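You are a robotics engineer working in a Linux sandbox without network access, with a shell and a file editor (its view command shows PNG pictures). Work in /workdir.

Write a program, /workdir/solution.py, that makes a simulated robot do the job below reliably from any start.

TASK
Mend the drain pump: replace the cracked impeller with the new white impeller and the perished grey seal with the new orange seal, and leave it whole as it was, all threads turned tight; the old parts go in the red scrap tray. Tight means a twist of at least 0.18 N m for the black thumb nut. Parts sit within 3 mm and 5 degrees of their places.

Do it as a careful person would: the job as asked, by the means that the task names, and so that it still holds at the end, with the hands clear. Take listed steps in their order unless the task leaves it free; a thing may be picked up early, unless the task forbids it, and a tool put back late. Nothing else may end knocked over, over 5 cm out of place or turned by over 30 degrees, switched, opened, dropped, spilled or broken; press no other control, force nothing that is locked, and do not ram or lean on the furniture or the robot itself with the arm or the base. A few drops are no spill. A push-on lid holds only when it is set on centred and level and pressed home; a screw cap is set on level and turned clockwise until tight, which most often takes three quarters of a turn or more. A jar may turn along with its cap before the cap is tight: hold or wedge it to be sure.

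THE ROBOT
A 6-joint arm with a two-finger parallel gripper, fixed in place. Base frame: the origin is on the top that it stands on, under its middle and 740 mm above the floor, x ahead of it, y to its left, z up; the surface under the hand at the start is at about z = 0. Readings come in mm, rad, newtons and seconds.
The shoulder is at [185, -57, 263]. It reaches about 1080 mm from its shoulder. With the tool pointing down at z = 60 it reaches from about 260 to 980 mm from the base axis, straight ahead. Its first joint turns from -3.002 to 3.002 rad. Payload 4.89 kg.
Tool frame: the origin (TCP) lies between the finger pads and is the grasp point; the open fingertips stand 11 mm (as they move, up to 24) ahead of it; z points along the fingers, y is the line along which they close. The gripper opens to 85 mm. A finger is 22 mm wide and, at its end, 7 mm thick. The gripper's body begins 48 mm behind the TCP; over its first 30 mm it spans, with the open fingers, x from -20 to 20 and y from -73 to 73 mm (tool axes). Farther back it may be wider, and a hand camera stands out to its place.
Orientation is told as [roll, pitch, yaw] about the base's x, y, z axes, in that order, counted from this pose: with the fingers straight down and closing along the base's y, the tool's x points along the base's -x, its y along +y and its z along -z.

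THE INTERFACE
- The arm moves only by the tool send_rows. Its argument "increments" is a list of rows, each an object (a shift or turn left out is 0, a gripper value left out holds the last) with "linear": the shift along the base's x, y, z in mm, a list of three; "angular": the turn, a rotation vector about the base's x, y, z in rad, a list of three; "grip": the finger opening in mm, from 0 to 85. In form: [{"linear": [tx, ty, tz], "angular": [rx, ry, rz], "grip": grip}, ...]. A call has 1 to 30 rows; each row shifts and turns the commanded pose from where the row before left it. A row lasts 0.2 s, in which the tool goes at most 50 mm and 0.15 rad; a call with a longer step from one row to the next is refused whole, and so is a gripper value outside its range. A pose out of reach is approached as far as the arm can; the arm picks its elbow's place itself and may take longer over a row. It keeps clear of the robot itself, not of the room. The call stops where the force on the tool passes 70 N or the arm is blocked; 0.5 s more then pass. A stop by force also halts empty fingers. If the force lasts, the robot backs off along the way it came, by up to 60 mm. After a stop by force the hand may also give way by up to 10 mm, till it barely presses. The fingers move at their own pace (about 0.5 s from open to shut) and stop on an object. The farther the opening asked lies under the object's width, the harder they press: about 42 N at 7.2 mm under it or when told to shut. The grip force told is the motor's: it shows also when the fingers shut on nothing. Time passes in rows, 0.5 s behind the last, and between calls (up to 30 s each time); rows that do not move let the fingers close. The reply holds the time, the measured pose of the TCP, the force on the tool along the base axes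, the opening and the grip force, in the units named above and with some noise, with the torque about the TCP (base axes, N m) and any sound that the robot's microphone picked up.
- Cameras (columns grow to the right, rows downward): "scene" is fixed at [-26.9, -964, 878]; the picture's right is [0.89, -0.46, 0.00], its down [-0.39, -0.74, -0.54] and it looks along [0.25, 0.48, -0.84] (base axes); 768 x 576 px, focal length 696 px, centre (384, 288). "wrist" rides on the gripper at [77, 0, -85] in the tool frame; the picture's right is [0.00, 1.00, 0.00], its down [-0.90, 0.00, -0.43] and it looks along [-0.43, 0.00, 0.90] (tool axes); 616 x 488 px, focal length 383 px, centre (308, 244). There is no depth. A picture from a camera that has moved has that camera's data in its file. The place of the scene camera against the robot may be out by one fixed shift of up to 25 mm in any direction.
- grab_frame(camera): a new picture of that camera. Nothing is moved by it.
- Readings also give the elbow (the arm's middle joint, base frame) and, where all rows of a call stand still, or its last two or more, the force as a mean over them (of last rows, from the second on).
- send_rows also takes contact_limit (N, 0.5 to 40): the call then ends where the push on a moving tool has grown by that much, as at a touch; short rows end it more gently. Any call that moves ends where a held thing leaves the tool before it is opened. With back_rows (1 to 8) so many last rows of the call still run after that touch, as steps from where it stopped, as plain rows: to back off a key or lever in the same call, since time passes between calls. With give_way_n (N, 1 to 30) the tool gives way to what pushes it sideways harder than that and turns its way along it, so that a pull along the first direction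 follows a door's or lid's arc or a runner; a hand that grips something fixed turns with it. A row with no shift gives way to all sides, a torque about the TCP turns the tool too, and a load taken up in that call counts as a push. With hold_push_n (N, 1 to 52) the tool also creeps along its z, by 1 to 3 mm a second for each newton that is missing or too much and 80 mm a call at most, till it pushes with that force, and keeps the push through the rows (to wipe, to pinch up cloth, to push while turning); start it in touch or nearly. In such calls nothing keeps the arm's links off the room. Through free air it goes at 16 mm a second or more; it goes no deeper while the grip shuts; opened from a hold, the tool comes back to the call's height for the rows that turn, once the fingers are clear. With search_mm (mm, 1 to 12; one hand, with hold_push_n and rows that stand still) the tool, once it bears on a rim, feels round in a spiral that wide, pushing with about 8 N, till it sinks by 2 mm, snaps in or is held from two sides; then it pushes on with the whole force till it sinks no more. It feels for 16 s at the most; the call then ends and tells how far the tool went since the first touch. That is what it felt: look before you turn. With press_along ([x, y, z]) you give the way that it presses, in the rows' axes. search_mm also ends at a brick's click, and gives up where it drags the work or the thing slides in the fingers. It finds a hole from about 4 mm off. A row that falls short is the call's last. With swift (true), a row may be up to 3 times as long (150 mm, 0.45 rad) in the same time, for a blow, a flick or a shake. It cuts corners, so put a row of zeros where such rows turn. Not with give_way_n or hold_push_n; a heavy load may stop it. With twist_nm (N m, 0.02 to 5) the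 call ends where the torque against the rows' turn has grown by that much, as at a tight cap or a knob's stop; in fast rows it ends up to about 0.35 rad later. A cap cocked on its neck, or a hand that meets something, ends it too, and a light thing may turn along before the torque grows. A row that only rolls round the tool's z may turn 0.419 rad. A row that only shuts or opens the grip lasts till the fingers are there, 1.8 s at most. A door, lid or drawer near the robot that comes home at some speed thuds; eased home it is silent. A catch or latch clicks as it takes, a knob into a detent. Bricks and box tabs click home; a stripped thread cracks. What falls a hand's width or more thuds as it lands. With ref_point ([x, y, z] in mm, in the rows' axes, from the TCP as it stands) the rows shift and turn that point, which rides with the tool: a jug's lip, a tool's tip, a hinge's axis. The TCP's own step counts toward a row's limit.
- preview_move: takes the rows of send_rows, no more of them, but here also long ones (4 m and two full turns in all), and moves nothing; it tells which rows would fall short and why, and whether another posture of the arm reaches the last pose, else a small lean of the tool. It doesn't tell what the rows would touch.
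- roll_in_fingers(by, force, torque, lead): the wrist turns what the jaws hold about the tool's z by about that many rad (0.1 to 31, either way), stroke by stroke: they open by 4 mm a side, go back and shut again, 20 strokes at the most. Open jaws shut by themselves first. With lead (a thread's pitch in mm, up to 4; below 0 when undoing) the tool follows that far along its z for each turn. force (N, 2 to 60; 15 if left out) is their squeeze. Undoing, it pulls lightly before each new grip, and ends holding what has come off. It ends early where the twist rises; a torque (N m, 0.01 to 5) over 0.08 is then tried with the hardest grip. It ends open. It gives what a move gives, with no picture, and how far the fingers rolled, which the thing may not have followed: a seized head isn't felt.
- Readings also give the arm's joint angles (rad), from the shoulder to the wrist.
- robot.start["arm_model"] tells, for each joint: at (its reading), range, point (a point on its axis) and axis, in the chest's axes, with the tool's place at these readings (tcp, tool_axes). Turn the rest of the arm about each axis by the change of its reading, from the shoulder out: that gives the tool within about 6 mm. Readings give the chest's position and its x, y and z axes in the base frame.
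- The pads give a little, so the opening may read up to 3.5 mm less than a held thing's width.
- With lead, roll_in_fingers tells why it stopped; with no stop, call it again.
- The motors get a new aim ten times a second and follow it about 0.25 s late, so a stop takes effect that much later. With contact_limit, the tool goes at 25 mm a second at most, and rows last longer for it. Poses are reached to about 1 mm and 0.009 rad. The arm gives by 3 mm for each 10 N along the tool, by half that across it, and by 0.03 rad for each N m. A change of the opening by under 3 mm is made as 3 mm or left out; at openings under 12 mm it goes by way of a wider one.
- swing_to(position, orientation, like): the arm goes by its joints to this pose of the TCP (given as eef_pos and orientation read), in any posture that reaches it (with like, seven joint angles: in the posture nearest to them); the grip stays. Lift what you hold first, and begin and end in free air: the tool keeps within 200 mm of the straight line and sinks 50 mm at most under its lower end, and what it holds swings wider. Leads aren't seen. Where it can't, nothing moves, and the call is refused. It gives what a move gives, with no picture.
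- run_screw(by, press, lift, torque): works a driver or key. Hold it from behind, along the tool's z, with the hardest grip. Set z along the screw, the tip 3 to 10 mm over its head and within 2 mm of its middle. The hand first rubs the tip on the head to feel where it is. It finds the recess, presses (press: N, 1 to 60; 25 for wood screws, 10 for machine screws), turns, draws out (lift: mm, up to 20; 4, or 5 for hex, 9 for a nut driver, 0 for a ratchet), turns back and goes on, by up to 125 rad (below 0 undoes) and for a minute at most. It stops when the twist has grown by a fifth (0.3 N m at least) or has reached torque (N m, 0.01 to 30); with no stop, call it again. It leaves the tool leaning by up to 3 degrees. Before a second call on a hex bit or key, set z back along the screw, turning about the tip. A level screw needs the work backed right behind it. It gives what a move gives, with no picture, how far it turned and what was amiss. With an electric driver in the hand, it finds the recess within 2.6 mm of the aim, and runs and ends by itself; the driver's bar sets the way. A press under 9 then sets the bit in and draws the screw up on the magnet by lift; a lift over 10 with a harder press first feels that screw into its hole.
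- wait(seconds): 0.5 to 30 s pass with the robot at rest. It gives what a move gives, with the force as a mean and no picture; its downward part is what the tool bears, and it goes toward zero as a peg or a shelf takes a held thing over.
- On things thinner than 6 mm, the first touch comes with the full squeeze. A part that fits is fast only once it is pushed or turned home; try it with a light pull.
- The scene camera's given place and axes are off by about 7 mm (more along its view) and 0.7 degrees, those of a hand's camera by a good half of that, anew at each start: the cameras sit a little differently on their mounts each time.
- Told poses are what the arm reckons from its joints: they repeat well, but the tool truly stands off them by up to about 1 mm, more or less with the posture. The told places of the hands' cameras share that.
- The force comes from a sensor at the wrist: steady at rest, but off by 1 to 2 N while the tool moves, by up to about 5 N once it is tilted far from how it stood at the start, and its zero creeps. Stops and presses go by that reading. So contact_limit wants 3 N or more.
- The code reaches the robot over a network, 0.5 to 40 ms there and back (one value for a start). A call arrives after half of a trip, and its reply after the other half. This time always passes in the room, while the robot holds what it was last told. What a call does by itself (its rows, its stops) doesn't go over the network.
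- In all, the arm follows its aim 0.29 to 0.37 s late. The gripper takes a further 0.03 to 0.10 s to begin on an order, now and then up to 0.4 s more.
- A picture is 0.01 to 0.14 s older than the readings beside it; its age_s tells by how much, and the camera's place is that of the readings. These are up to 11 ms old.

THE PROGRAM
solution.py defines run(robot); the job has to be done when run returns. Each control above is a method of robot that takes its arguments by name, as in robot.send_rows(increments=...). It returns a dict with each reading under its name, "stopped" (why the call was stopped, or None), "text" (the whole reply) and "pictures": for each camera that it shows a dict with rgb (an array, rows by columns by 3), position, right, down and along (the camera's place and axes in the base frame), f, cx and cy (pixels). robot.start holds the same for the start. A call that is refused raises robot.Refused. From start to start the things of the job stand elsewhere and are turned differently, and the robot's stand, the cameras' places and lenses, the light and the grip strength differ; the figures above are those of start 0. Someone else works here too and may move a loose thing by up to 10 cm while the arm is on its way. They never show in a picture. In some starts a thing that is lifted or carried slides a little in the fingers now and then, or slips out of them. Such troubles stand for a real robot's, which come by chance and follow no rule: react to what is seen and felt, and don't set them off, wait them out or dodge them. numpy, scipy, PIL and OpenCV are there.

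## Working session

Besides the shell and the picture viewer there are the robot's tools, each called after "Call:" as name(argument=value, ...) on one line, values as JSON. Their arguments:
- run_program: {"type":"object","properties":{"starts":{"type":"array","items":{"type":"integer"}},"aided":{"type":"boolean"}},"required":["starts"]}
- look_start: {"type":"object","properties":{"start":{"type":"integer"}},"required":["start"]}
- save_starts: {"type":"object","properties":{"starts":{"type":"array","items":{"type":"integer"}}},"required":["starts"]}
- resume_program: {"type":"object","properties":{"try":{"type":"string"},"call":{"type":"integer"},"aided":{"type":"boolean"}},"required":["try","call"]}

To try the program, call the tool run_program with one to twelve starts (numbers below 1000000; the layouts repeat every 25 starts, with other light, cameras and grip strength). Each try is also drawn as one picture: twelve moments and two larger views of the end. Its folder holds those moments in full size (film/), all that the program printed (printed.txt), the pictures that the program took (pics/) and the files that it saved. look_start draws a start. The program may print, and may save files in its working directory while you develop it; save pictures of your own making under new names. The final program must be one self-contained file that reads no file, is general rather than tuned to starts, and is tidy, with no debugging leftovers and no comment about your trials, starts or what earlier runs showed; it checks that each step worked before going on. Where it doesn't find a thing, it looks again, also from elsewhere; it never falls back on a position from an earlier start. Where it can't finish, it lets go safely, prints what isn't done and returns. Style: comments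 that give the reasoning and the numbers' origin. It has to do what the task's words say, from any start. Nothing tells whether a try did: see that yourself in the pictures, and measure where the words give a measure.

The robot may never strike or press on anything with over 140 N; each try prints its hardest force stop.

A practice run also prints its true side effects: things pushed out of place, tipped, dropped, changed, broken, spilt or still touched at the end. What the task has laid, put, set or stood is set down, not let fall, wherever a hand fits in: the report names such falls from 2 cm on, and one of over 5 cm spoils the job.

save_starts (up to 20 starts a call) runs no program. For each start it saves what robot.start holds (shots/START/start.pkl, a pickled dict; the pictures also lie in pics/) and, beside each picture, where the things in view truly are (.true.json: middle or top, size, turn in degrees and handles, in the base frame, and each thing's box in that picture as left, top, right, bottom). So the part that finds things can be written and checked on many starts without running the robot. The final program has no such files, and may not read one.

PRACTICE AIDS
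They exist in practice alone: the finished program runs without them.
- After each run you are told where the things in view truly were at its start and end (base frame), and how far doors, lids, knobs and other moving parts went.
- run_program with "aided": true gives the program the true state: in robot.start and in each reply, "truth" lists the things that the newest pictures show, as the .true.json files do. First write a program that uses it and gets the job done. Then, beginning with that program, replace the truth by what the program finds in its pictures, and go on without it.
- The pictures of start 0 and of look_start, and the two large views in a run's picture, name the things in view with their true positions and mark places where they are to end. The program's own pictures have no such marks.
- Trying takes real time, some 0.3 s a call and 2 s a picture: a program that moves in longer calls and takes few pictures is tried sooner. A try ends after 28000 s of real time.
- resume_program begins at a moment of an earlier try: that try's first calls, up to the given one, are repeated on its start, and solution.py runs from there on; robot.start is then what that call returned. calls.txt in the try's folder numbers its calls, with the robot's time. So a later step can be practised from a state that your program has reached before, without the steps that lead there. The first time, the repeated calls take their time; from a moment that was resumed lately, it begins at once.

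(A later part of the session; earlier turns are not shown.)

```bash
cd /workdir; head -c 29000 src/g_job.py
```

```text
PITCHES = (-0.62, 1.05)  # near the ground; beyond the first the camera is too low, beyond the second the wrist
STANDOFF = 35.0  # from here the camera sees a part whole, and the fingertips are clear of it


class Handling(Cell):
    """Takes parts up and sets them down, wherever and however they lie."""

    def __init__(self, robot):
        super().__init__(robot)
        self.scrap = [self.old_impeller, self.old_seal]
        self.tried = []  # the poses chosen so far in this step

    def room_for(self, tools, grasp, scene, own=None):
        """The first of these poses at which the hand touches nothing, and the gap it leaves to other things."""
        for tool in tools:
            middles, radii = self.arm.balls(tool, grasp.opening, grasp.width)
            # A fingertip's corner stands 1.5 mm out of its ball.
            if np.min(middles[:, 2] - radii - self.ground.height(middles, radii - 2)) < 2.5:
                continue
            if own and np.min(own.gaps(middles) - radii) < 0.5:
                continue
            # The hand comes down from above, and then goes along its fingers.
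            back = -STANDOFF * tool.R[:, 2]
            way = middles + np.array([0 * back, back / 4, back / 2, back, back + 30 * UP, back + 60 * UP])[:, None]
            gap = np.min(scene.gaps(way.reshape(-1, 3)).reshape(len(way), -1) - radii)
            # The leaflet leans back by half its height; the chart has its foot up to two cells too near.
            beside = 0.9 * (self.ground.chart.at(self.ground.free, middles) + 8 + 0.5 * middles[:, 2])
            gap = min(gap, np.min(np.maximum(beside, middles[:, 2] - LEAFLET) - radii))
            if gap > 1:
                return tool, min(gap, 15)
        return None, 0

    def best(self, options, margin=np.zeros(6)):
        """Of (cost, pose, ...) options, the cheapest that is in reach even when shifted by the margin."""
        def cost(option):
            own, tool = option[:2]
            again = sum(np.linalg.norm(tool.p - old.p) < 30 and tool.angle_to(old) < 0.4 for old in self.tried)
            return own + 0.5 * abs(self.arm.roll_at(tool) - self.arm.roll) + 15 * again

        for option in sorted(options, key=cost):
            tool = option[1]
            if abs(self.arm.roll_at(tool)) < ROLL - 0.3 * tool.lean and self.arm.reaches(tool.moved(margin), self.clear()):
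                self.tried.append(tool)
                return option[1:]
        return None

    def grasp_options(self, part):
        """The ways to take a loose part. The hand should lean little, and be able to stand the part upright."""
        scene, own = self.scene(part), Shape().plus(part.shape, part.pose)
        for rank, grasp in enumerate(part.grasps):
            for yaw, pitch in itertools.product(grasp.yaws, np.arange(-20, 22) * 0.15):
                aim = part.pose * grasp.tool(yaw, pitch)
                if aim.lean > PITCHES[1]:
                    continue
                # Where the fingers have no room, they may grip higher up or off their middle.
                tools = (aim.raised(up) * Pose([off, 0, 0]) for off in (0, -6, 6) for up in np.arange(0, 11, 1.5))
                tool, gap = self.room_for((t for t in tools if grasp.bite(t.inverse() * part.pose) > 1.5), grasp, scene, own)
                if tool:
                    cost = 40 * tool.lean + np.linalg.norm(tool.p - aim.p) + 10 * rank - gap
                    if part not in self.scrap:
                        cost += 80 * abs(pitch - np.clip(pitch, *PITCHES))
                        cost += 30 * (not self.fits_on(part, grasp, tool.inverse() * part.pose))
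                    yield cost, tool, grasp

    def fits_on(self, part, grasp, held):
        """Whether a part held so can go on the pump. The chamber goes on one way round only."""
        tool = self.seat(part) * held.inverse()
        return grasp is part.grasps[0] and tool.lean < 0.25 and (part is not self.chamber or abs(self.arm.roll_at(tool)) < ROLL)

    def pick_up(self, part):
        choice = self.best(self.grasp_options(part))
        if not choice:
            raise Lost(part, "the hand can't get at the")
        tool, grasp = choice
        on_part = part.pose.inverse() * tool
        self.line_up(part, lambda: (part.pose * on_part).ahead(-STANDOFF), grasp.opening)
        self.close_on(part, grasp, part.pose * on_part, part.pose)

    def close_on(self, part, grasp, tool, pose):
        """From just short of a part: in, shut, check by the width that it is held, and lift it."""
        arm = self.arm
        if arm.lower(tool, up=-tool.R[:, 2]):
            raise Mishap(f'the fingers met something beside the {part.name}')
        arm.grip(0, 1)
        if abs(arm.opening - grasp.width) > 2.5:
            arm.grip(grasp.opening)
            raise Lost(part, 'the fingers missed the')
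        self.lift(part, grasp, pose)

    def lift(self, part, grasp, pose):
        """Draws the part in the fingers straight up, till it is clear of all that guided it."""
        arm, before = self.arm, (part.where, part.pose)
        self.grasp, self.held = grasp, arm.tool.inverse() * pose
        self.held.p[1] -= self.held(grasp.level * UP)[1] + grasp.aside  # the pads centre it
        self.record(part, 'hand')
        self.look()
        if arm.feel(arm.tool.p[2] + 25, 40, 2.5):
            self.let_go(*before)
            raise Lost(part, 'something holds back the')

    def let_go(self, where, pose=None):
        arm = self.arm
        arm.ease()
        self.record(self.load, where, pose)
        arm.grip(self.grasp.opening - 2)
        arm.creep(arm.tool.ahead(-STANDOFF), 10, 10)

    def laying_options(self, place):
        """The ways to bring the load down on a place, as nearly upright as the hand can turn it."""
        part, scene, square = self.load, self.scene(None), self.held.inverse()
        corners = part.shape.corners
        pitch = math.atan2(self.held.R[0, 2], -self.held.R[2, 2])
        for yaw, share in itertools.product(AROUND, (1, 0.8, 0.5, 0)):
            tip = share * np.clip(pitch, *PITCHES) - pitch
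            axes = turn(yaw * UP) @ turn(tip * square.R[:, 1])
            x, y, _ = place - axes @ (part.top / 2 * UP)
            aim = Pose([x, y, place[2] + corners[:, 2].min() - (corners @ axes[2]).min()], axes) * square
            tool, gap = self.room_for((aim.raised(up) for up in np.arange(0, 11, 2)), self.grasp, scene)
            if tool:
                yield 40 * tool.lean + (45 if part in self.scrap else 80) * abs(tip) + tool.p[2] - aim.p[2] - gap, tool

    def set_down(self, pose, where):
        """Lowers the load till it rests, at about this pose; opens, and looks how it has come to lie."""
        arm, part, goal = self.arm, self.load, pose * self.held.inverse()
        if not (arm.lower(goal.raised(2.5), 3) or arm.feel(goal.p[2] - 12)) or arm.tool.p[2] > goal.p[2] + 10:
            raise Mishap(f"the {part.name} didn't come to rest where it should")
        self.let_go(where, pose)
        if pose.tilt > 0.05 or not self.follow(part, self.look()):
            self.locate(part)

    def free_places(self):
        """Places that are bare and level and leave room round the load, the nearest to the pump first."""
        chart, need = self.ground.chart, 75 if self.load is self.chamber else 30
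        gap = np.minimum(self.ground.bare - need, self.ground.room - 90)
        for shape, pose in self.bodies(None):
            gap = np.minimum(gap, -chart.depth(chart.hull(pose(shape.corners))) - need - 40)
        reach = chart.away(self.arm.hub)
        cost = chart.away(self.pump.pose.p) + 10 * np.maximum(0, -gap) + 1e4 * ((reach < 340) | (reach > 800))
        for tool in self.tried:
            cost += 300 * (chart.away(tool.p) < 50)
        return [np.r_[xy, self.ground.height(xy)] for xy in chart.peaks(-cost, -1e4, 40, 30)]

    def park(self):
        """Sets the load down on a free place, to be fetched later."""
        for place in self.free_places():
            # It should stay in reach if it ends up a little nearer to the robot.
            choice = self.best(sorted(self.laying_options(place), key=lambda o: o[0])[:8],
                               np.r_[25 * unit(self.arm.hub - place[:2]), -15, 0, 0, 0])
            if choice:
                pose = choice[0] * self.held
                self.arm.travel(choice[0].raised(25), self.clear())
                self.look()
                return self.set_down(pose, 'loose')
        raise Mishap(f'there is no place in reach for the {self.load.name}')

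    def lay_in_tray(self, along):
        """Lays the load in the tray, this far along it."""
        choice = self.best(self.laying_options(self.tray.pose([along, 0, TRAY_FLOOR])))
        if not choice:
            raise Mishap('the scrap tray is out of reach')
        in_tray = self.tray.pose.inverse() * choice[0] * self.held
        self.line_up(self.tray, lambda: (self.tray.pose * in_tray * self.held.inverse()).ahead(-120))
        self.arm.creep((self.tray.pose * in_tray * self.held.inverse()).ahead(-50), 5, 10)
        self.set_down(self.tray.pose * in_tray, 'tray')

    def fetch(self, part):
        """Gets a part into the hand so that it can go on. One that has tipped is stood up first, in stages."""
        for _ in range(6):
            if part.where == 'loose':
                self.pick_up(part)
            if self.fits_on(part, self.grasp, self.held):
                return
            self.park()
        raise Mishap(f"the {part.name} doesn't stay upright")


STROKE = 2 * ROLL  # what the wrist turns in one go


class Job(Handling):
    """The repair, step by step."""

    def over_pump(self, poses, across=False):
        """Of these poses the one whose fingers stay clear of the studs, with the least wrist roll."""
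        def cost(tool):
            off_line = abs(math.sin(tool.yaw - self.pump.pose.yaw - across * PI / 2))
            return 10 * off_line + abs(self.arm.roll_at(tool)) + 100 * (abs(self.arm.roll_at(tool)) > 3)
        return min(poses, key=cost)

    def over_shaft(self, z):
        return self.over_pump(hand(self.pump.pose.p, z, self.pump.pose.yaw + half) for half in (0, PI))

    def grasp_at(self, part, pose):
        grasp = part.grasps[0]
        return self.over_pump((pose * grasp.tool(yaw) for yaw in grasp.yaws), part is self.chamber)

    # The nuts

    def at_nut(self, nut, roll, risen):
        return self.arm.rolled(self.seat(nut).p, EAR + risen + nut.grasps[0].tool(0).p[2], roll)

    def reach_nut(self, nut, roll):
        """Brings the open fingers round a nut on its stud. Gives how high over the ear it stands."""
        view = self.line_up(self.pump, lambda: self.at_nut(nut, roll, STANDOFF), nut.grasps[0].opening)
        risen = np.clip(self.on_seat(nut, view).p[2] - EAR, 0, THREAD)
        if self.arm.lower(self.at_nut(nut, roll, risen)):
            raise Mishap(f'the fingers met something beside the {nut.name}')
        return risen

    def regrip(self, nut, roll, risen, hard=False):
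        """Opens, rolls the wrist back and takes the nut anew."""
        arm, grasp = self.arm, nut.grasps[0]
        if arm.opening < grasp.width + 5:
            arm.grip(grasp.opening - 3)
        if abs(arm.roll - roll) > 0.1:
            arm.spin(arm.roll - roll)
        arm.settle(self.at_nut(nut, roll, risen))
        arm.grip(0 if hard else grasp.width - 2.3)
        if abs(arm.opening - grasp.width) > 1.8:
            raise Lost(nut, 'the fingers missed the')

    def threaded(self):
        """A light pull on the nut in the fingers: tells whether its thread holds it."""
        holds = self.arm.feel(self.arm.tool.p[2] + 5, 4, 1.0)
        if holds:
            self.arm.ease()
        return holds

    def unscrew(self, nut):
        arm, risen = self.arm, self.reach_nut(nut, ROLL)
        for stroke in range(14):
            self.regrip(nut, ROLL, risen, hard=stroke == 0)
            arm.spin(STROKE, LEAD)
            risen = min(THREAD, risen + LEAD * STROKE / (2 * PI))
            held = arm.tool.inverse() * self.seat(nut).raised(risen)
            if risen == THREAD and not self.threaded():
                arm.grip(0)
                return self.lift(nut, nut.grasps[0], arm.tool * held)
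        raise Mishap(f"the {nut.name} doesn't come off its stud")

    def run_down(self, nut):
        """Starts a nut on its thread and runs it down to just short of the chamber's ear."""
        arm, risen, caught = self.arm, self.reach_nut(nut, -ROLL), False
        for _ in range(12):
            self.regrip(nut, -ROLL, risen)
            if not caught:
                arm.send([{'linear': [0, 0, -1]}])  # 3 N, for the thread to take
            free = arm.spin(-STROKE, LEAD, twist_nm=0.15)
            caught = caught or self.threaded()
            if not caught:
                arm.feel(arm.tool.p[2] - 8)
                continue
            risen -= LEAD * STROKE / (2 * PI)
            if risen < 1 or not free:
                return arm.grip(nut.grasps[0].opening)
        raise Mishap(f"the {nut.name}'s thread doesn't take")

    def wrench(self, nut, twist, step):
        """Turns a nut on, by so many rad in each row, till it resists with this twist."""
        arm = self.arm
        self.reach_nut(nut, -ROLL)
        for _ in range(8):
            zero = arm.twist
            self.regrip(nut, -ROLL, -1, hard=True)
            arm.send([STILL] * 10)  # most of the twist that comes with the grip dies away in 2 s
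            arm.spin(-30 * step, LEAD, step, twist_nm=twist + max(0, arm.twist - zero))
            resists = 'torque' in arm.stopped
            arm.grip(nut.grasps[0].opening)
            if resists:
                return
        raise Mishap(f'the {nut.name} turns on and on')

    def tighten(self):
        """Turn about, as one nut alone would lever the chamber up.

        0.3 N m is well over the 0.18 asked for, and well under the 0.55 at which the pads slip.
        """
        for twist, step in ((0.15, 0.15), (0.25, 0.04), (0.3, 0.04)):
            for nut in self.nuts:
                self.wrench(nut, twist, step)

    # Taking the pump apart

    def lift_off(self, part):
        """Takes the chamber or the impeller from its seat."""
        grasp = part.grasps[0]
        view = self.line_up(self.pump, lambda: self.grasp_at(part, self.seat(part)).raised(40), grasp.opening)
        pose = self.on_seat(part, view).at_height(part.seat.p[2])
        self.close_on(part, grasp, self.grasp_at(part, pose), pose)

    def pull_seal(self, seal):
        """Seated, the seal leaves no wall to take: it is first drawn up by its outside."""
        arm, grasp = self.arm, seal.grasps[0]
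        for squeeze in (50, 48, 45, None):
            pose = self.on_seat(seal, self.line_up(self.pump, lambda: self.over_shaft(145), 68))
            if pose.p[2] > FLANGE + 5.5:
                break
            if squeeze is None or arm.lower(self.over_shaft(FLANGE + 1.5 + tip_ahead(56))):
                raise Mishap(f"the {seal.name} doesn't come up")
            arm.grip(squeeze, 1)
            top = arm.tool.p[2] + FLANGE + seal.proud - 0.5 - pose.p[2]
            for _ in range(12):
                if arm.tool.p[2] > top - 0.5:
                    break
                arm.send([{'linear': [0, 0, min(2.5, top - arm.tool.p[2] + 0.3)]}, STILL, STILL])
            arm.ease()
            arm.grip(68)
        tool = self.grasp_at(seal, upright(pose.p, pose.p[2], self.pump.pose.yaw))
        arm.go(tool.at_height(arm.tool.p[2]), grasp.opening)
        self.close_on(seal, grasp, tool, pose)

    def take_off(self, part):
        if part in self.nuts:
            self.unscrew(part)
        elif part is self.old_seal:
            self.pull_seal(part)
        else:
            self.lift_off(part)

    # Putting it together

    def insert(self, part, meets):
        """Lowers the load onto its seat and lets go. It could first catch with its origin at this height."""
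        arm, rests = self.arm, part.seat.p[2] + part.proud
        turns = np.arange(0, 2 * PI - 0.1, part.period or PI / 12)

        def goal(z):
            seats = (self.seat(part).at_height(z).moved([0, 0, 0, 0, 0, angle]) for angle in turns)
            return self.over_pump(seat * self.held.inverse() for seat in seats)

        def sunk():
            return (arm.tool * self.held).p[2] < rests + 3

        for attempt in range(4):
            self.line_up(self.pump, lambda: goal(meets + 14))
            if not arm.lower(goal(meets + 2), 3):
                arm.feel(goal(rests - 4).p[2], step=1.2)
            if not sunk() and attempt > 0:
                arm.send([STILL] * 5, hold_push_n=8, search_mm=3)
            if sunk():
                if part is self.chamber:
                    arm.press(10)
                return self.let_go('pump')
            arm.go(goal(meets + 14))
        self.park()  # it may sit otherwise than it seems to, so it is taken anew
        raise Mishap(f"the {part.name} doesn't go onto its place")

    def press_home(self, part, opening):
        """Pushes a part home with the fingertips, and checks by their height that it went."""
        arm, home = self.arm, part.seat.p[2] + part.top + tip_ahead(opening)
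        self.on_seat(part, self.line_up(self.pump, lambda: self.over_shaft(home + STANDOFF), opening))
        if not arm.lower(self.over_shaft(home + 10), 4):
            arm.feel(home - 3, 6)
        arm.press(47)  # push fits take 45 N at the most
        proud = arm.tool.p[2] - home
        arm.go(self.over_shaft(home + 40))
        if abs(proud) > 2:
            raise Lost(part, "pressing doesn't seat the")

    # The plan

    def put_aside(self, part):
        if part.where == 'pump':
            self.take_off(part)
        elif part.where == 'loose':
            self.pick_up(part)  # it fell, and may lie in the way
        self.park()

    def discard(self, part):
        if part.where == 'pump':
            self.take_off(part)
        elif part.where == 'loose':
            self.pick_up(part)
        if part.where == 'hand':
            self.lay_in_tray(28 if part is self.old_seal else -38)
        if part.where != 'tray':
            raise Mishap(f"the {part.name} didn't stay in the tray")

    def put_on(self, part):
        if part.where != 'pump':
            self.fetch(part)
            self.insert(part, {self.new_seal: BOSS, self.new_impeller: SHAFT, self.chamber: 115}.get(part, STUD_TOP))
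        if part in self.nuts:
            self.run_down(part)
        elif part is not self.chamber:
            self.press_home(part, 42 if part is self.new_seal else 0)

    def inspect(self):
        """A last close look: the chamber and both nuts must be down on their seats."""
        view = self.line_up(self.pump, lambda: self.grasp_at(self.chamber, self.seat(self.chamber)).raised(50), 0)
        for part in [self.chamber] + self.nuts:
            if abs(self.on_seat(part, view).p[2] - part.seat.p[2]) > 3:
                raise Unfinished(f'the {part.name} stands proud of its seat')

    def steps(self):
        yield 'find the pump and the new parts', self.calibrate, ()
        for part in self.nuts + [self.chamber]:
            yield f'take off the {part.name}', self.put_aside, (part,)
        for part in self.scrap:
            yield f'lay the {part.name} in the tray', self.discard, (part,)
        for part in [self.new_seal, self.new_impeller, self.chamber] + self.nuts:
            yield f'fit the {part.name}', self.put_on, (part,)
        yield 'tighten the nuts', self.tighten, ()
        yield 'check the pump', self.inspect, ()

    def withdraw(self):
        """Frees the hand from whatever it touches, and lifts it clear."""
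        if not self.load:
            self.arm.grip(min(85, self.arm.opening + 6))
        self.arm.rise(self.clear())

    def recover(self, trouble):
        self.withdraw()
        if isinstance(trouble, Lost):
            (self.locate if trouble.thing in self.parts else self.search)(trouble.thing)
        elif self.ground:
            self.survey()

    def persist(self, step, args):
        """Does a step. After a mishap it looks how things stand, and goes on from there."""
        self.tried, trouble = [], None
        for _ in range(8):
            try:
                if trouble:
                    self.recover(trouble)
                return step(*args)
            except Dropped:
                trouble = Lost(self.load, 'the fingers lost the')
                self.record(self.load, 'loose', self.arm.tool * self.held)
            except Mishap as mishap:
                trouble = mishap
            print(f'Mishap: {trouble}.')
        raise Unfinished(trouble)

    def leave(self):
        """Sets down what the hand still holds, on a free place or else right where it is, and clears off."""
        with contextlib.suppress(Mishap, Unfinished):
            if self.load:
                self.park()
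        with contextlib.suppress(Mishap):
            if self.load:
                self.arm.feel(0, 5, 5)
                self.let_go('loose')
        self.load, self.arm.carrying = None, False
        with contextlib.suppress(Mishap):
            self.withdraw()
            self.arm.rise(300)


def run(robot):
    job = Job(robot)
    steps = list(job.steps())
    try:
        while steps:
            job.persist(*steps[0][1:])
            del steps[0]
        print('The pump is mended.')
    except Unfinished as trouble:
        print(f'Stopped: {trouble}. Not done: ' + '; '.join(step[0] for step in steps) + '.')
    job.leave()
```

```bash
cd /workdir; cat dev/trace.py; cat dev/lib.py; ls runs/021_start16; cat runs/021_start16/printed.txt; head -c 3000 runs/021_start16/log.txt
```

```text
# ---- development tracing (not part of the final program) ----
import functools, pickle, time, traceback, os
cv2.setNumThreads(1)
_T0 = time.time(); _LOG = open('log.txt', 'a', buffering=1); _D = [0]; _N = [0]; _TRUTH = {}; _CLK = [0.0]; _JOB = [None]
def _f(x):
    if isinstance(x, Pose): return '<%.1f %.1f %.1f y%.3f l%.3f>' % (*x.p, x.yaw, min(x.lean, x.tilt) if x.lean < 1.1 or x.tilt < 1.1 else x.tilt) + ("v" if x.lean < 1.1 else "")
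    if isinstance(x, Thing): return x.name
    if isinstance(x, (float, np.floating)): return '%.2f' % x
    if isinstance(x, np.ndarray): return str(np.round(x, 2).tolist()) if x.size < 8 else 'arr'
    if isinstance(x, (tuple, list)): return '(' + ', '.join(_f(q) for q in x[:6]) + ')'
    if isinstance(x, (str, int, bool, np.bool_)) or x is None: return str(x)
    return type(x).__name__
def _log(*a): _LOG.write('%4d %6.1f w%4.0f ' % (_N[0], _CLK[0], time.time() - _T0) + ' ' * _D[0] + ' '.join(a) + '\n')
def _wrap(owner, name, enter=True):
    fn = owner[name] if isinstance(owner, dict) else getattr(owner, name)
    @functools.wraps(fn)
    def w(*a, **k):
        args = ' '.join(_f(q) for q in a if not isinstance(q, (Cell, Arm)) and not callable(q) or isinstance(q, Pose))
        if enter: _log('>', name, args)
        _D[0] += enter
        try: r = fn(*a, **k)
        except Exception as e:
            _D[0] -= enter; _log('!', name, repr(e)); raise
        _D[0] -= enter
        if not enter: _log('=', name, args, '->', _f(r))
        elif r is not None: _log('<', name, _f(r))
        return r
    owner.__setitem__(name, w) if isinstance(owner, dict) else setattr(owner, name, w)
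class _Spy:
    def __init__(self, robot): self._r = robot; self.start = robot.start; self.Refused = robot.Refused
    def __getattr__(self, name):
        def call(**k):
            r = getattr(self._r, name)(**k); _N[0] += 1; _CLK[0] = r.get('clock', _CLK[0])
            if name == 'grab_frame':
                j = _JOB[0]
                pickle.dump(dict(n=_N[0], camera=k['camera'], tool=(j.arm.tool.p, j.arm.tool.R), opening=j.arm.opening, fault=j.fault, gains=j.gains, truth=r.get('truth'), load=j.load and j.load.name, held=j.held and (j.held.p, j.held.R)), open('views.pkl', 'ab'))
                _log('. picture', k['camera'])
            elif name == 'preview_move': _log('. preview', str(r.get('would fall short', 'ok'))[:150])
            else:
                extra = {q: v for q, v in r.items() if q not in ('stopped', 'text', 'clock', 'eef_pos', 'orientation', 'contact_force', 'mean force', 'torque', 'grip_width', 'grip_force', 'joint angles', 'elbow', 'chest position', 'chest axes', 'truth', 'pictures', "joints allow a turn about the tool's z of") and not q.startswith('stopped')}
                _log('.', '%dr' % len(k.get('increments', ())), str(r['eef_pos']), str(r['orientation']), 'F' + str(r.get('mean force', r['contact_force'])), 'Tz%.2f g%.1f/%.0f j%.2f' % (r['torque'][2], r['grip_width'], r['grip_force'], r['joint angles'][6]), (r['stopped'] or '')[8:60], str({q: v for q, v in k.items() if q != 'increments'} or ''), str(extra or '')[:300])
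            seen = {}
            for t in r.get('truth') or []:
                seen.setdefault(t['name'], []).append((t.get('centre', t.get('top')), t.get('yaw'), t.get('tilt')))
            for q, v in seen.items():
                new = [x for x in v if x not in _TRUTH.get(q, [])]
                if new: _log('    TRUTH', q, str(new))
                _TRUTH[q] = v if len(v) > 1 or 'nut' not in q else (v + [x for x in _TRUTH.get(q, []) if x not in v])[:2]
            return r
        return call
for _c in (Job, Handling):
    for _n, _v in list(vars(_c).items()):
        if callable(_v) and _n not in ('over_pump', 'over_shaft', 'grasp_at', 'at_nut', '__init__', 'steps', 'persist', 'take_off', 'room_for', 'grasp_options', 'laying_options', 'fits_on'): _wrap(_c, _n)
for _n in ('find_pump', 'calibrate', 'spot', 'search', 'follow', 'line_up', 'check_load', 'record', 'survey', 'locate', 'found', 'on_seat'): _wrap(Cell, _n)
for _n in ('lower', 'feel', 'press', 'ease'): _wrap(Arm, _n)
_fit = fit
_wrap(globals(), 'fit', False); _wrap(globals(), 'sightings', False)
_through = Hunt.through
def _hunt(self, middles):
    global fit
    keep, fit = fit, _fit; t = time.process_time()
    try: r = _through(self, middles)
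    finally: fit = keep
    _log('= hunt', _f(self.pose), _f(self.merit), 'cpu %.0f' % (time.process_time() - t)); return r
Hunt.through = _hunt
_init = Cell.__init__
def _new(self, robot): _JOB[0] = self; _init(self, robot)
Cell.__init__ = _new
_run = run
def run(robot):
    try: _run(_Spy(robot))
    except Exception:
        _LOG.write(traceback.format_exc()); print(traceback.format_exc()[-600:])
    print('t %.0f wall %.0f cpu %.0f calls %d' % (_CLK[0], time.time() - _T0, time.process_time(), _N[0]))
import sys, pickle, glob, json, os
src = ''.join(open(f).read() for f in sorted(glob.glob('/workdir/src/[a-g]_*.py')))
exec(compile(src, 'src', 'exec'))
np.set_printoptions(precision=2, suppress=True, linewidth=200)
def load(path, fault=None):
    d = pickle.load(open(path if path.endswith('.pkl') else path + '.pkl', 'rb')); l = d['last']
    tool = Pose(l['eef_pos'], Rotation.from_euler('xyz', l['orientation']).as_matrix() @ FLIP)
    v = View(d['pic'], tool, l['grip_width'], fault); v.name = path; v.truth = d['rep'].get('truth', l.get('truth')) or []
    v.truth = v.truth + [t for t in l.get('truth', []) if t['name'] not in [q['name'] for q in v.truth]]
    return v
def tpose(v, name, z=None):
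    t = [t for t in v.truth if name in t['name']][0]
    c = t.get('centre', t.get('top'))
    return upright(c, t['foot_top_z'][0] if z is None else z, math.radians(t['yaw']))
def draw(v, items, sc=3, crop=True, gamma=0.6):
    im = cv2.resize((255 * (v.rgb / 255) ** gamma).astype(np.uint8)[:, :, ::-1], None, fx=sc, fy=sc, interpolation=cv2.INTER_CUBIC)
    allp = []
    for shape, pose in items:
        pts, px, n = v.outline(shape, pose)
        if not len(pts): continue
        off, st = v.nearest_edges(px, n, 2); allp.append(px)
        for p, o, s in zip(px, off, st):
            col = (0, 255, 0) if abs(o) < 1 and s > 0.7 * CLEAR_EDGE else (0, 0, 255)
            cv2.circle(im, tuple(np.round(((p + 0.5) * sc - 0.5) * 8).astype(int)), 10, col, -1, cv2.LINE_AA, 3)
    if crop and allp:
        a = np.vstack(allp); lo = np.maximum(a.min(0) - 12, 0) * sc; hi = (a.max(0) + 12) * sc
        im = im[int(lo[1]):int(hi[1]), int(lo[0]):int(hi[0])]
    return im
def sheet(ims, cols, out='/tmp/m.png', maxw=1600):
    h = max(i.shape[0] for i in ims); w = max(i.shape[1] for i in ims)
    M = np.zeros(((len(ims) + cols - 1) // cols * h, cols * w, 3), np.uint8)
    for k, i in enumerate(ims): M[k // cols * h:k // cols * h + i.shape[0], k % cols * w:k % cols * w + i.shape[1]] = i
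    if M.shape[1] > maxw: M = cv2.resize(M, None, fx=maxw / M.shape[1], fy=maxw / M.shape[1], interpolation=cv2.INTER_AREA)
    cv2.imwrite(out, M)
from PIL import Image
def run_views(run):
    f = open(f'/workdir/runs/{run}/views.pkl', 'rb'); out = {}
    while True:
        try: d = pickle.load(f)
        except EOFError: return out
        out[d['n']] = d
def rview(run, n, meta=None, fault=None):
    meta = meta or run_views(run); d = meta[n]
    ns = [k for k in sorted(meta) if meta[k].get('camera', 'scene' if k == 1 else 'wrist') == 'wrist']
    files = sorted(glob.glob(f'/workdir/runs/{run}/pics/*_wrist.png'), key=lambda f: int(os.path.basename(f).split('_')[0]))
    p = files[len(files) - len(ns) + ns.index(n)][:-4]
    pic = json.load(open(p + '.json')); pic['rgb'] = np.array(Image.open(p + '.png').convert('RGB'))
    last = meta[max(meta)]
    v = View(pic, Pose(*d['tool']), d['opening'], last['fault'] if fault is None else fault, last['gains']); v.truth = d['truth'] or []; v.meta = d; v.name = p
    return v
NAMES = {'first thumb nut': 'black thumb nut', 'second thumb nut': 'black thumb nut', 'chamber': 'grey pump chamber', 'cracked impeller': 'cracked impeller', 'perished seal': 'perished grey seal', 'new seal': 'new orange seal', 'new impeller': 'new white impeller'}
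def dviews(pics): return [View(p, Pose(*t), o, f, g) for p, t, o, f, g in pics]
def dtruth(d, data=None):
    ts = d['truth'].get(NAMES[d['part']], [])
    ts = [t for t in ts if t['centre'][2] < 120]
    if d['part'] == 'second thumb nut':
        first = dtruth(data[[id(q) for q in data].index(id(d)) - 1])
        ts = sorted(ts, key=lambda t: -np.linalg.norm(np.subtract(t['centre'], first['centre'])))
    return ts[0] if ts else None
calls.txt
film
film.png
log.txt
pics
printed.txt
solution.py
views.pkl
The pump is mended.
t 898 wall 2697 cpu 12 calls 555
   0    0.0 w   0 > calibrate 
   0    0.0 w   0  > find_pump 
   1    0.0 w   1   . picture scene
   1    0.0 w   1       TRUTH pump motor [([550.0, -291.0, 70.0], -45.0, 0)]
   1    0.0 w   1       TRUTH new orange seal [([423.0, -89.0, 15.0], -151.0, 0)]
   1    0.0 w   1       TRUTH grey pump chamber [([540.0, -300.0, 110.0], -45.0, 0)]
   1    0.0 w   1       TRUTH new white impeller [([450.0, -405.0, 21.0], 30.0, 0)]
   1    0.0 w   1       TRUTH black thumb nut [([511.0, -253.0, 126.0], -45.0, 0), ([588.0, -329.0, 126.0], -45.0, 0)]
   1    0.0 w   1       TRUTH cracked impeller [([550.0, -291.0, 100.0], -45.0, 0)]
   1    0.0 w   1       TRUTH tray [([586.0, -503.0, 13.0], -46.0, None)]
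   1    0.0 w   1       TRUTH drain pump leaflet [([630.0, -69.0, 133.0], -47.0, 0)]
   1    0.0 w   1       TRUTH pump repair board [([477.0, -317.0, 5.0], -46.0, 0)]
   1    0.0 w   1       TRUTH red scrap tray [([586.0, -503.0, 23.0], -46.0, 0)]
   2    3.7 w   6   . 15r [432.5, -184.0, 470.9] [0.002, 0.445, 1.501] F[-1.2, 0.8, 0.2] Tz0.12 g85.2/0 j-2.10   
   3    3.7 w   6   . picture wrist
   3    3.7 w   7   = fit (View) Shape <555.9 -294.4 0.0 y-0.757 l0.000> -> (<555.6 -293.4 0.0 y-0.769 l0.000>, 0.91)
   3    3.7 w   7   = fit (View) Shape <512.5 -249.8 0.0 y-0.816 l0.000> -> (<511.2 -249.7 0.0 y-0.788 l0.000>, 0.24)
   3    3.7 w   7   = fit (View) Shape <607.7 -174.6 0.0 y-1.918 l0.000> -> (<608.2 -174.1 0.0 y-1.896 l0.000>, 0.34)
   3    3.7 w   7   = fit (View) Shape <722.1 -298.3 0.0 y0.757 l0.000> -> (<723.1 -298.4 0.0 y0.744 l0.000>, 0.13)
   3    3.7 w   7   = fit (View) Shape <629.0 -341.4 0.0 y0.930 l0.000> -> (<630.4 -342.0 0.0 y0.940 l0.000>, 0.18)
   3    3.7 w   8   = fit (View) Shape <510.6 -345.8 0.0 y2.387 l0.000> -> (<509.3 -343.3 0.0 y2.373 l0.000>, 0.22)
   3    3.7 w   8   = sightings (View) pump Chart arr -> ((0.91, <555.6 -293.4 0.0 y-0.769 l0.000>), (0.34, <608.2 -174.1 0.0 y-1.896 l0.000>), (0.24, <511.2 -249.7 0.0 y-0.788 l0.000>), (0.22, <509.3 -343.3 0.0 y2.373 l0.000>), (0.18, <630.4 -342.0 0.0 y0.940 l0.000>), (0.13, <723.1 -298.4 0.0 y0.744 l0.000>))
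   3    3.7 w   8  < find_pump <555.6 -293.4 0.0 y-0.769 l0.000>
   4    6.9 w  11  . 5r [555.0, -261.3, 470.5] [0.002, 0.445, 1.588] F[-0.7, 1.0, 0.8] Tz0.11 g85.2/0 j-2.20   
   5    6.9 w  12  . picture wrist
   6   10.2 w  16  . 13r [588.4, -292.0, 472.3] [-0.007, 0.45, 0.026] F[-1.3, 0.9, 0.6] Tz0.07 g85.2/0 j-0.60   
   7   10.2 w  17  . picture wrist
   8   13.4 w  20  . 13r [555.9, -326.3, 470.5] [0.0, 0.447, -1.567] F[0.2, -0.8, 1.0] Tz-0.03 g85.2/0 j0.60   
   9   13.4 w  21  . picture wrist
  10   16.7 w  25  . 13r [523.1, -294.5, 472.5] [0.005, 0.443, -3.117] F[0.7, -1.5, -0.8] Tz0.08 g85.2/0 j2.19   
  11   16.7 w  26  . picture wrist
  12   18.5 w  29  . 6r [555.2, -293.7, 265.9] [-0.003, 0.003, -3.119] F[0.4, -0.6, 0.4] Tz0.01 g0.0/33 j2.35   
  13   19.6 w  32  . 2r [555.9, -292.3, 255.5] [-0.003, 0.003, -3.119] F[0.4, -0.3, 0.7] Tz0.00 g0.0/33 j2.35  {'
```

```bash
cd /workdir; grep -n -E "TRUTH (grey|pump motor)|> (insert|put_on|tighten|wrench|inspect|put_aside|discard)|< on_seat" runs/021_start16/log.txt | cut -c1-200
```

```text
4:   1    0.0 w   1       TRUTH pump motor [([550.0, -291.0, 70.0], -45.0, 0)]
6:   1    0.0 w   1       TRUTH grey pump chamber [([540.0, -300.0, 110.0], -45.0, 0)]
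67:  20   29.3 w  54 > put_aside first thumb nut
83:  24   41.7 w  75    < on_seat <588.6 -328.6 116.7 y-0.775 l0.000>
198:  81  145.4 w 412 > put_aside second thumb nut
214:  85  150.3 w 419    < on_seat <511.6 -252.8 116.2 y-0.775 l0.000>
333: 142  249.6 w 753 > put_aside chamber
346: 146  254.4 w 761   < on_seat <550.3 -290.3 75.1 y-0.773 l0.000>
354: 150  260.2 w 773        TRUTH grey pump chamber [([541.0, -301.0, 110.0], -45.0, 0)]
362: 152  262.9 w 781          TRUTH grey pump chamber [([541.0, -301.0, 134.0], -45.0, 0)]
371: 154  264.2 w 785       TRUTH grey pump chamber [([540.0, -300.0, 189.0], -45.0, 0)]
373: 155  266.2 w 790       TRUTH grey pump chamber [([293.0, -243.0, 189.0], -90.0, 0)]
375: 156  271.6 w 803       TRUTH grey pump chamber [([293.0, -243.0, 69.0], -90.0, 0)]
382: 158  273.1 w 808         TRUTH grey pump chamber [([293.0, -243.0, 55.0], -90.0, 0)]
384: 159  274.1 w 811         TRUTH grey pump chamber [([292.0, -243.0, 50.0], -90.0, 0)]
386: 160  275.3 w 814         TRUTH grey pump chamber [([293.0, -243.0, 47.0], -90.0, 0)]
390: 161  276.6 w 818         TRUTH grey pump chamber [([293.0, -243.0, 44.0], -90.0, 0)]
402: 165  280.7 w 828 > discard cracked impeller
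426: 169  285.9 w 835   < on_seat <550.4 -290.6 88.4 y-0.773 l0.000>
486: 189  313.3 w 909 > discard perished seal
502: 193  319.6 w 918   < on_seat <550.1 -290.5 74.9 y-0.777 l0.005>
533: 205  335.6 w 973   < on_seat <549.6 -290.6 83.6 y-0.777 l0.001>
595: 226  363.5 w1052 > put_on new seal
627: 237  382.3 w1088  > insert new seal 85.00
675: 252  403.4 w1146   < on_seat <550.8 -291.1 84.7 y-0.776 l0.007>
709: 271  426.5 w1262 > put_on new impeller
740: 282  443.1 w1296  > insert new impeller 104.00
795: 296  461.5 w1349   < on_seat <550.5 -290.9 90.0 y-0.773 l0.000>
812: 305  474.1 w1397 > put_on chamber
841: 316  490.3 w1431           TRUTH grey pump chamber [([293.0, -244.0, 69.0], -90.0, 0)]
843: 316  490.3 w1431  > insert chamber 115
846: 317  491.8 w1435        TRUTH grey pump chamber [([293.0, -242.0, 188.0], -90.0, 0)]
848: 318  493.8 w1440        TRUTH grey pump chamber [([542.0, -302.0, 188.0], -45.0, 0)]
850: 319  495.4 w1444        TRUTH grey pump chamber [([541.0, -301.0, 164.0], -45.0, 0)]
860: 321  496.5 w1448        TRUTH grey pump chamber [([541.0, -302.0, 160.0], -44.0, 0)]
862: 322  497.5 w1451        TRUTH grey pump chamber [([541.0, -302.0, 155.0], -44.0, 0)]
864: 323  498.6 w1454        TRUTH grey pump chamber [([541.0, -302.0, 152.0], -44.0, 0)]
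868: 324  505.2 w1472        TRUTH grey pump chamber [([541.0, -302.0, 116.0], -44.0, 0)]
870: 325  507.3 w1482        TRUTH grey pump chamber [([541.0, -302.0, 110.0], -44.0, 0)]
879: 329  511.6 w1507         TRUTH grey pump chamber [([541.0, -301.0, 110.0], -44.0, 0)]
886: 334  517.5 w1527 > put_on first thumb nut
918: 345  534.4 w1558  > insert first thumb nut 131.00
966: 360  558.4 w1619    < on_seat <589.2 -329.3 123.6 y-0.771 l0.000>
1029: 397  622.2 w1835        TRUTH grey pump chamber [([541.0, -302.0, 110.0], -44.0, 0)]
1036: 399  626.6 w1857 > put_on second thumb nut
1068: 410  644.3 w1889  > insert second thumb nut 131.00
1117: 425  668.4 w1939    < on_seat <512.2 -254.1 124.3 y-0.770 l0.000>
1180: 465  737.7 w2201 > tighten 
1181: 465  737.7 w2201  > wrench first thumb nut 0.15 0.15
1197: 470  749.9 w2217    < on_seat <589.1 -329.3 117.7 y-0.773 l0.000>
1210: 477  764.9 w2291       TRUTH grey pump chamber [([542.0, -302.0, 110.0], -44.0, 0)]
1213: 478  765.9 w2295  > wrench second thumb nut 0.15 0.15
1229: 482  775.1 w2309    < on_seat <512.4 -254.2 119.4 y-0.770 l0.000>
1244: 490  791.1 w2386  > wrench first thumb nut 0.25 0.04
1260: 494  799.5 w2398    < on_seat <589.0 -329.5 117.4 y-0.775 l0.000>
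1274: 502  810.5 w2434  > wrench second thumb nut 0.25 0.04
1289: 506  814.5 w2440    < on_seat <512.4 -254.3 118.4 y-0.772 l0.000>
1307: 516  834.0 w2529  > wrench first thumb nut 0.30 0.04
1322: 520  838.6 w2536    < on_seat <589.1 -329.8 117.7 y-0.774 l0.000>
1336: 528  852.6 w2596  > wrench second thumb nut 0.30 0.04
1351: 532  856.8 w2603    < on_seat <512.5 -253.9 118.1 y-0.774 l0.000>
1367: 542  869.3 w2641 > inspect 
1400: 553  895.5 w2693  < on_seat <551.1 -291.4 75.1 y-0.769 l0.000>
1405: 553  895.5 w2693  < on_seat <589.8 -329.1 116.0 y-0.772 l0.000>
1410: 553  895.5 w2693  < on_seat <512.4 -253.8 117.8 y-0.772 l0.000>
```

```bash
cd /workdir; grep -n -E "TRUTH (grey|pump motor)" runs/021_start13/log.txt | cut -c1-200; for r in runs/019_*; do echo $r; grep -E "TRUTH (grey)" $r/log.txt | sed -n '1p;$p' | cut -c1-200;  grep -E "TRUTH (pump motor)" $r/log.txt | sed -n '1p;$p' | cut -c1-200; done; uptime; nproc
```

```text
4:   1    0.0 w   1       TRUTH pump motor [([279.0, -423.0, 70.0], -113.0, 0)]
6:   1    0.0 w   1       TRUTH grey pump chamber [([266.0, -418.0, 110.0], -113.0, 0)]
339: 138  250.6 w 749        TRUTH grey pump chamber [([266.0, -417.0, 110.0], -113.0, 0)]
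347: 140  253.2 w 757          TRUTH grey pump chamber [([266.0, -417.0, 135.0], -113.0, 0)]
365: 150  254.7 w 762       TRUTH grey pump chamber [([266.0, -417.0, 188.0], -113.0, 0)]
367: 151  261.1 w 779       TRUTH grey pump chamber [([47.0, -539.0, 188.0], 30.0, 0)]
369: 152  266.9 w 794       TRUTH grey pump chamber [([47.0, -538.0, 60.0], 30.0, 0)]
376: 154  268.6 w 799         TRUTH grey pump chamber [([45.0, -538.0, 45.0], 30.0, 0)]
378: 155  269.6 w 801         TRUTH grey pump chamber [([46.0, -539.0, 41.0], 30.0, 0)]
380: 156  270.8 w 804         TRUTH grey pump chamber [([46.0, -539.0, 37.0], 30.0, 1)]
384: 157  271.9 w 807         TRUTH grey pump chamber [([46.0, -539.0, 35.0], 30.0, 0)]
838: 309  482.9 w1390           TRUTH grey pump chamber [([46.0, -539.0, 59.0], 30.0, 0)]
843: 310  484.3 w1394        TRUTH grey pump chamber [([46.0, -539.0, 190.0], 30.0, 0)]
845: 311  488.7 w1404        TRUTH grey pump chamber [([267.0, -417.0, 189.0], -113.0, 0)]
847: 312  490.3 w1408        TRUTH grey pump chamber [([266.0, -417.0, 164.0], -113.0, 0)]
857: 314  491.4 w1412        TRUTH grey pump chamber [([267.0, -417.0, 159.0], -113.0, 0)]
859: 315  492.4 w1414        TRUTH grey pump chamber [([266.0, -418.0, 156.0], -114.0, 0)]
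861: 316  493.6 w1417        TRUTH grey pump chamber [([266.0, -417.0, 153.0], -113.0, 0)]
865: 317  500.2 w1434        TRUTH grey pump chamber [([266.0, -418.0, 117.0], -113.0, 0)]
867: 318  502.2 w1440        TRUTH grey pump chamber [([266.0, -418.0, 110.0], -113.0, 0)]
878: 324  508.1 w1476         TRUTH grey pump chamber [([266.0, -417.0, 110.0], -113.0, 0)]
880: 325  509.1 w1481         TRUTH grey pump chamber [([266.0, -418.0, 110.0], -113.0, 0)]
1138: 436  690.7 w2002        TRUTH grey pump chamber [([266.0, -417.0, 110.0], -113.0, 0)]
1210: 476  770.7 w2321       TRUTH grey pump chamber [([266.0, -418.0, 110.0], -113.0, 0)]
runs/019_start0
   1    0.0 w   1       TRUTH grey pump chamber [([233.0, -476.0, 110.0], -76.0, 0)]
 472  746.9 w1567       TRUTH grey pump chamber [([233.0, -475.0, 110.0], -76.0, 0)]
   1    0.0 w   1       TRUTH pump motor [([246.0, -473.0, 70.0], -76.0, 0)]
 388  582.7 w1176         TRUTH pump motor [([246.0, -472.0, 70.0], -76.0, 0)]
runs/019_start1
   1    0.0 w   1       TRUTH grey pump chamber [([254.0, -445.0, 110.0], -72.0, 0)]
 436  677.5 w1320       TRUTH grey pump chamber [([254.0, -446.0, 110.0], -72.0, 0)]
   1    0.0 w   1       TRUTH pump motor [([267.0, -441.0, 70.0], -72.0, 0)]
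   1    0.0 w   1       TRUTH pump motor [([267.0, -441.0, 70.0], -72.0, 0)]
runs/019_start10
   1    0.0 w   1       TRUTH grey pump chamber [([218.0, -448.0, 110.0], -89.0, 0)]
 436  685.0 w1391       TRUTH grey pump chamber [([219.0, -448.0, 110.0], -88.0, 0)]
   1    0.0 w   1       TRUTH pump motor [([232.0, -447.0, 70.0], -89.0, 0)]
 382  584.0 w1166         TRUTH pump motor [([232.0, -447.0, 70.0], -89.0, 0)]
runs/019_start11
   1    0.0 w   1       TRUTH grey pump chamber [([255.0, -478.0, 110.0], -59.0, 0)]
 450  675.5 w1353       TRUTH grey pump chamber [([254.0, -478.0, 110.0], -60.0, 0)]
   1    0.0 w   1       TRUTH pump motor [([266.0, -472.0, 70.0], -59.0, 0)]
 391  561.4 w1098         TRUTH pump motor [([266.0, -471.0, 70.0], -59.0, 0)]
runs/019_start13
   1    0.0 w   1       TRUTH grey pump chamber [([266.0, -418.0, 110.0], -113.0, 0)]
 185  288.6 w 599     TRUTH grey pump chamber [([27.0, -470.0, 258.0], -60.0, 0)]
   1    0.0 w   1       TRUTH pump motor [([279.0, -423.0, 70.0], -113.0, 0)]
   1    0.0 w   1       TRUTH pump motor [([279.0, -423.0, 70.0], -113.0, 0)]
runs/019_start15
   1    0.0 w   1       TRUTH grey pump chamber [([154.0, -512.0, 110.0], -84.0, 0)]
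 466  713.4 w1431       TRUTH grey pump chamber [([154.0, -513.0, 110.0], -83.0, 0)]
   1    0.0 w   1       TRUTH pump motor [([167.0, -511.0, 70.0], -84.0, 0)]
 650  959.8 w1892        TRUTH pump motor [([167.0, -510.0, 70.0], -84.0, 0)]
runs/019_start2
   1    0.0 w   1       TRUTH grey pump chamber [([280.0, -557.0, 110.0], -60.0, 0)]
 456  683.6 w1351       TRUTH grey pump chamber [([281.0, -558.0, 110.0], -60.0, 0)]
   1    0.0 w   1       TRUTH pump motor [([292.0, -550.0, 70.0], -60.0, 0)]
   1    0.0 w   1       TRUTH pump motor [([292.0, -550.0, 70.0], -60.0, 0)]
runs/019_start3
   1    0.0 w   1       TRUTH grey pump chamber [([253.0, -500.0, 110.0], -108.0, 0)]
 181  314.2 w 623         TRUTH grey pump chamber [([35.0, -582.0, 35.0], -120.0, 0)]
   1    0.0 w   1       TRUTH pump motor [([266.0, -504.0, 70.0], -108.0, 0)]
   1    0.0 w   1       TRUTH pump motor [([266.0, -504.0, 70.0], -108.0, 0)]
runs/019_start5
   1    0.0 w   1       TRUTH grey pump chamber [([283.0, -436.0, 110.0], -66.0, 0)]
 315  477.8 w 937         TRUTH grey pump chamber [([283.0, -437.0, 110.0], -65.0, 0)]
   1    0.0 w   1       TRUTH pump motor [([295.0, -431.0, 70.0], -66.0, 0)]
   1    0.0 w   1       TRUTH pump motor [([295.0, -431.0, 70.0], -66.0, 0)]
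runs/019_start7
   1    0.0 w   1       TRUTH grey pump chamber [([278.0, -443.0, 110.0], -75.0, 0)]
 469  712.4 w1392        TRUTH grey pump chamber [([279.0, -444.0, 110.0], -75.0, 0)]
   1    0.0 w   1       TRUTH pump motor [([291.0, -440.0, 70.0], -75.0, 0)]
   1    0.0 w   1       TRUTH pump motor [([291.0, -440.0, 70.0], -75.0, 0)]
runs/019_start8
   1    0.0 w   1       TRUTH grey pump chamber [([225.0, -530.0, 110.0], -107.0, 0)]
 433  631.1 w1233        TRUTH grey pump chamber [([226.0, -531.0, 110.0], -107.0, 0)]
   1    0.0 w   1       TRUTH pump motor [([238.0, -534.0, 70.0], -107.0, 0)]
   1    0.0 w   1       TRUTH pump motor [([238.0, -534.0, 70.0], -107.0, 0)]
runs/019_start9
   1    0.0 w   1       TRUTH grey pump chamber [([314.0, -570.0, 110.0], -97.0, 0)]
 318  478.1 w 933         TRUTH grey pump chamber [([314.0, -570.0, 110.0], -97.0, 0)]
   1    0.0 w   1       TRUTH pump motor [([328.0, -571.0, 70.0], -97.0, 0)]
   1    0.0 w   1       TRUTH pump motor [([328.0, -571.0, 70.0], -97.0, 0)]
 22:45:15 up  1:57,  0 users,  load average: 0.06, 0.03, 0.07
2
```

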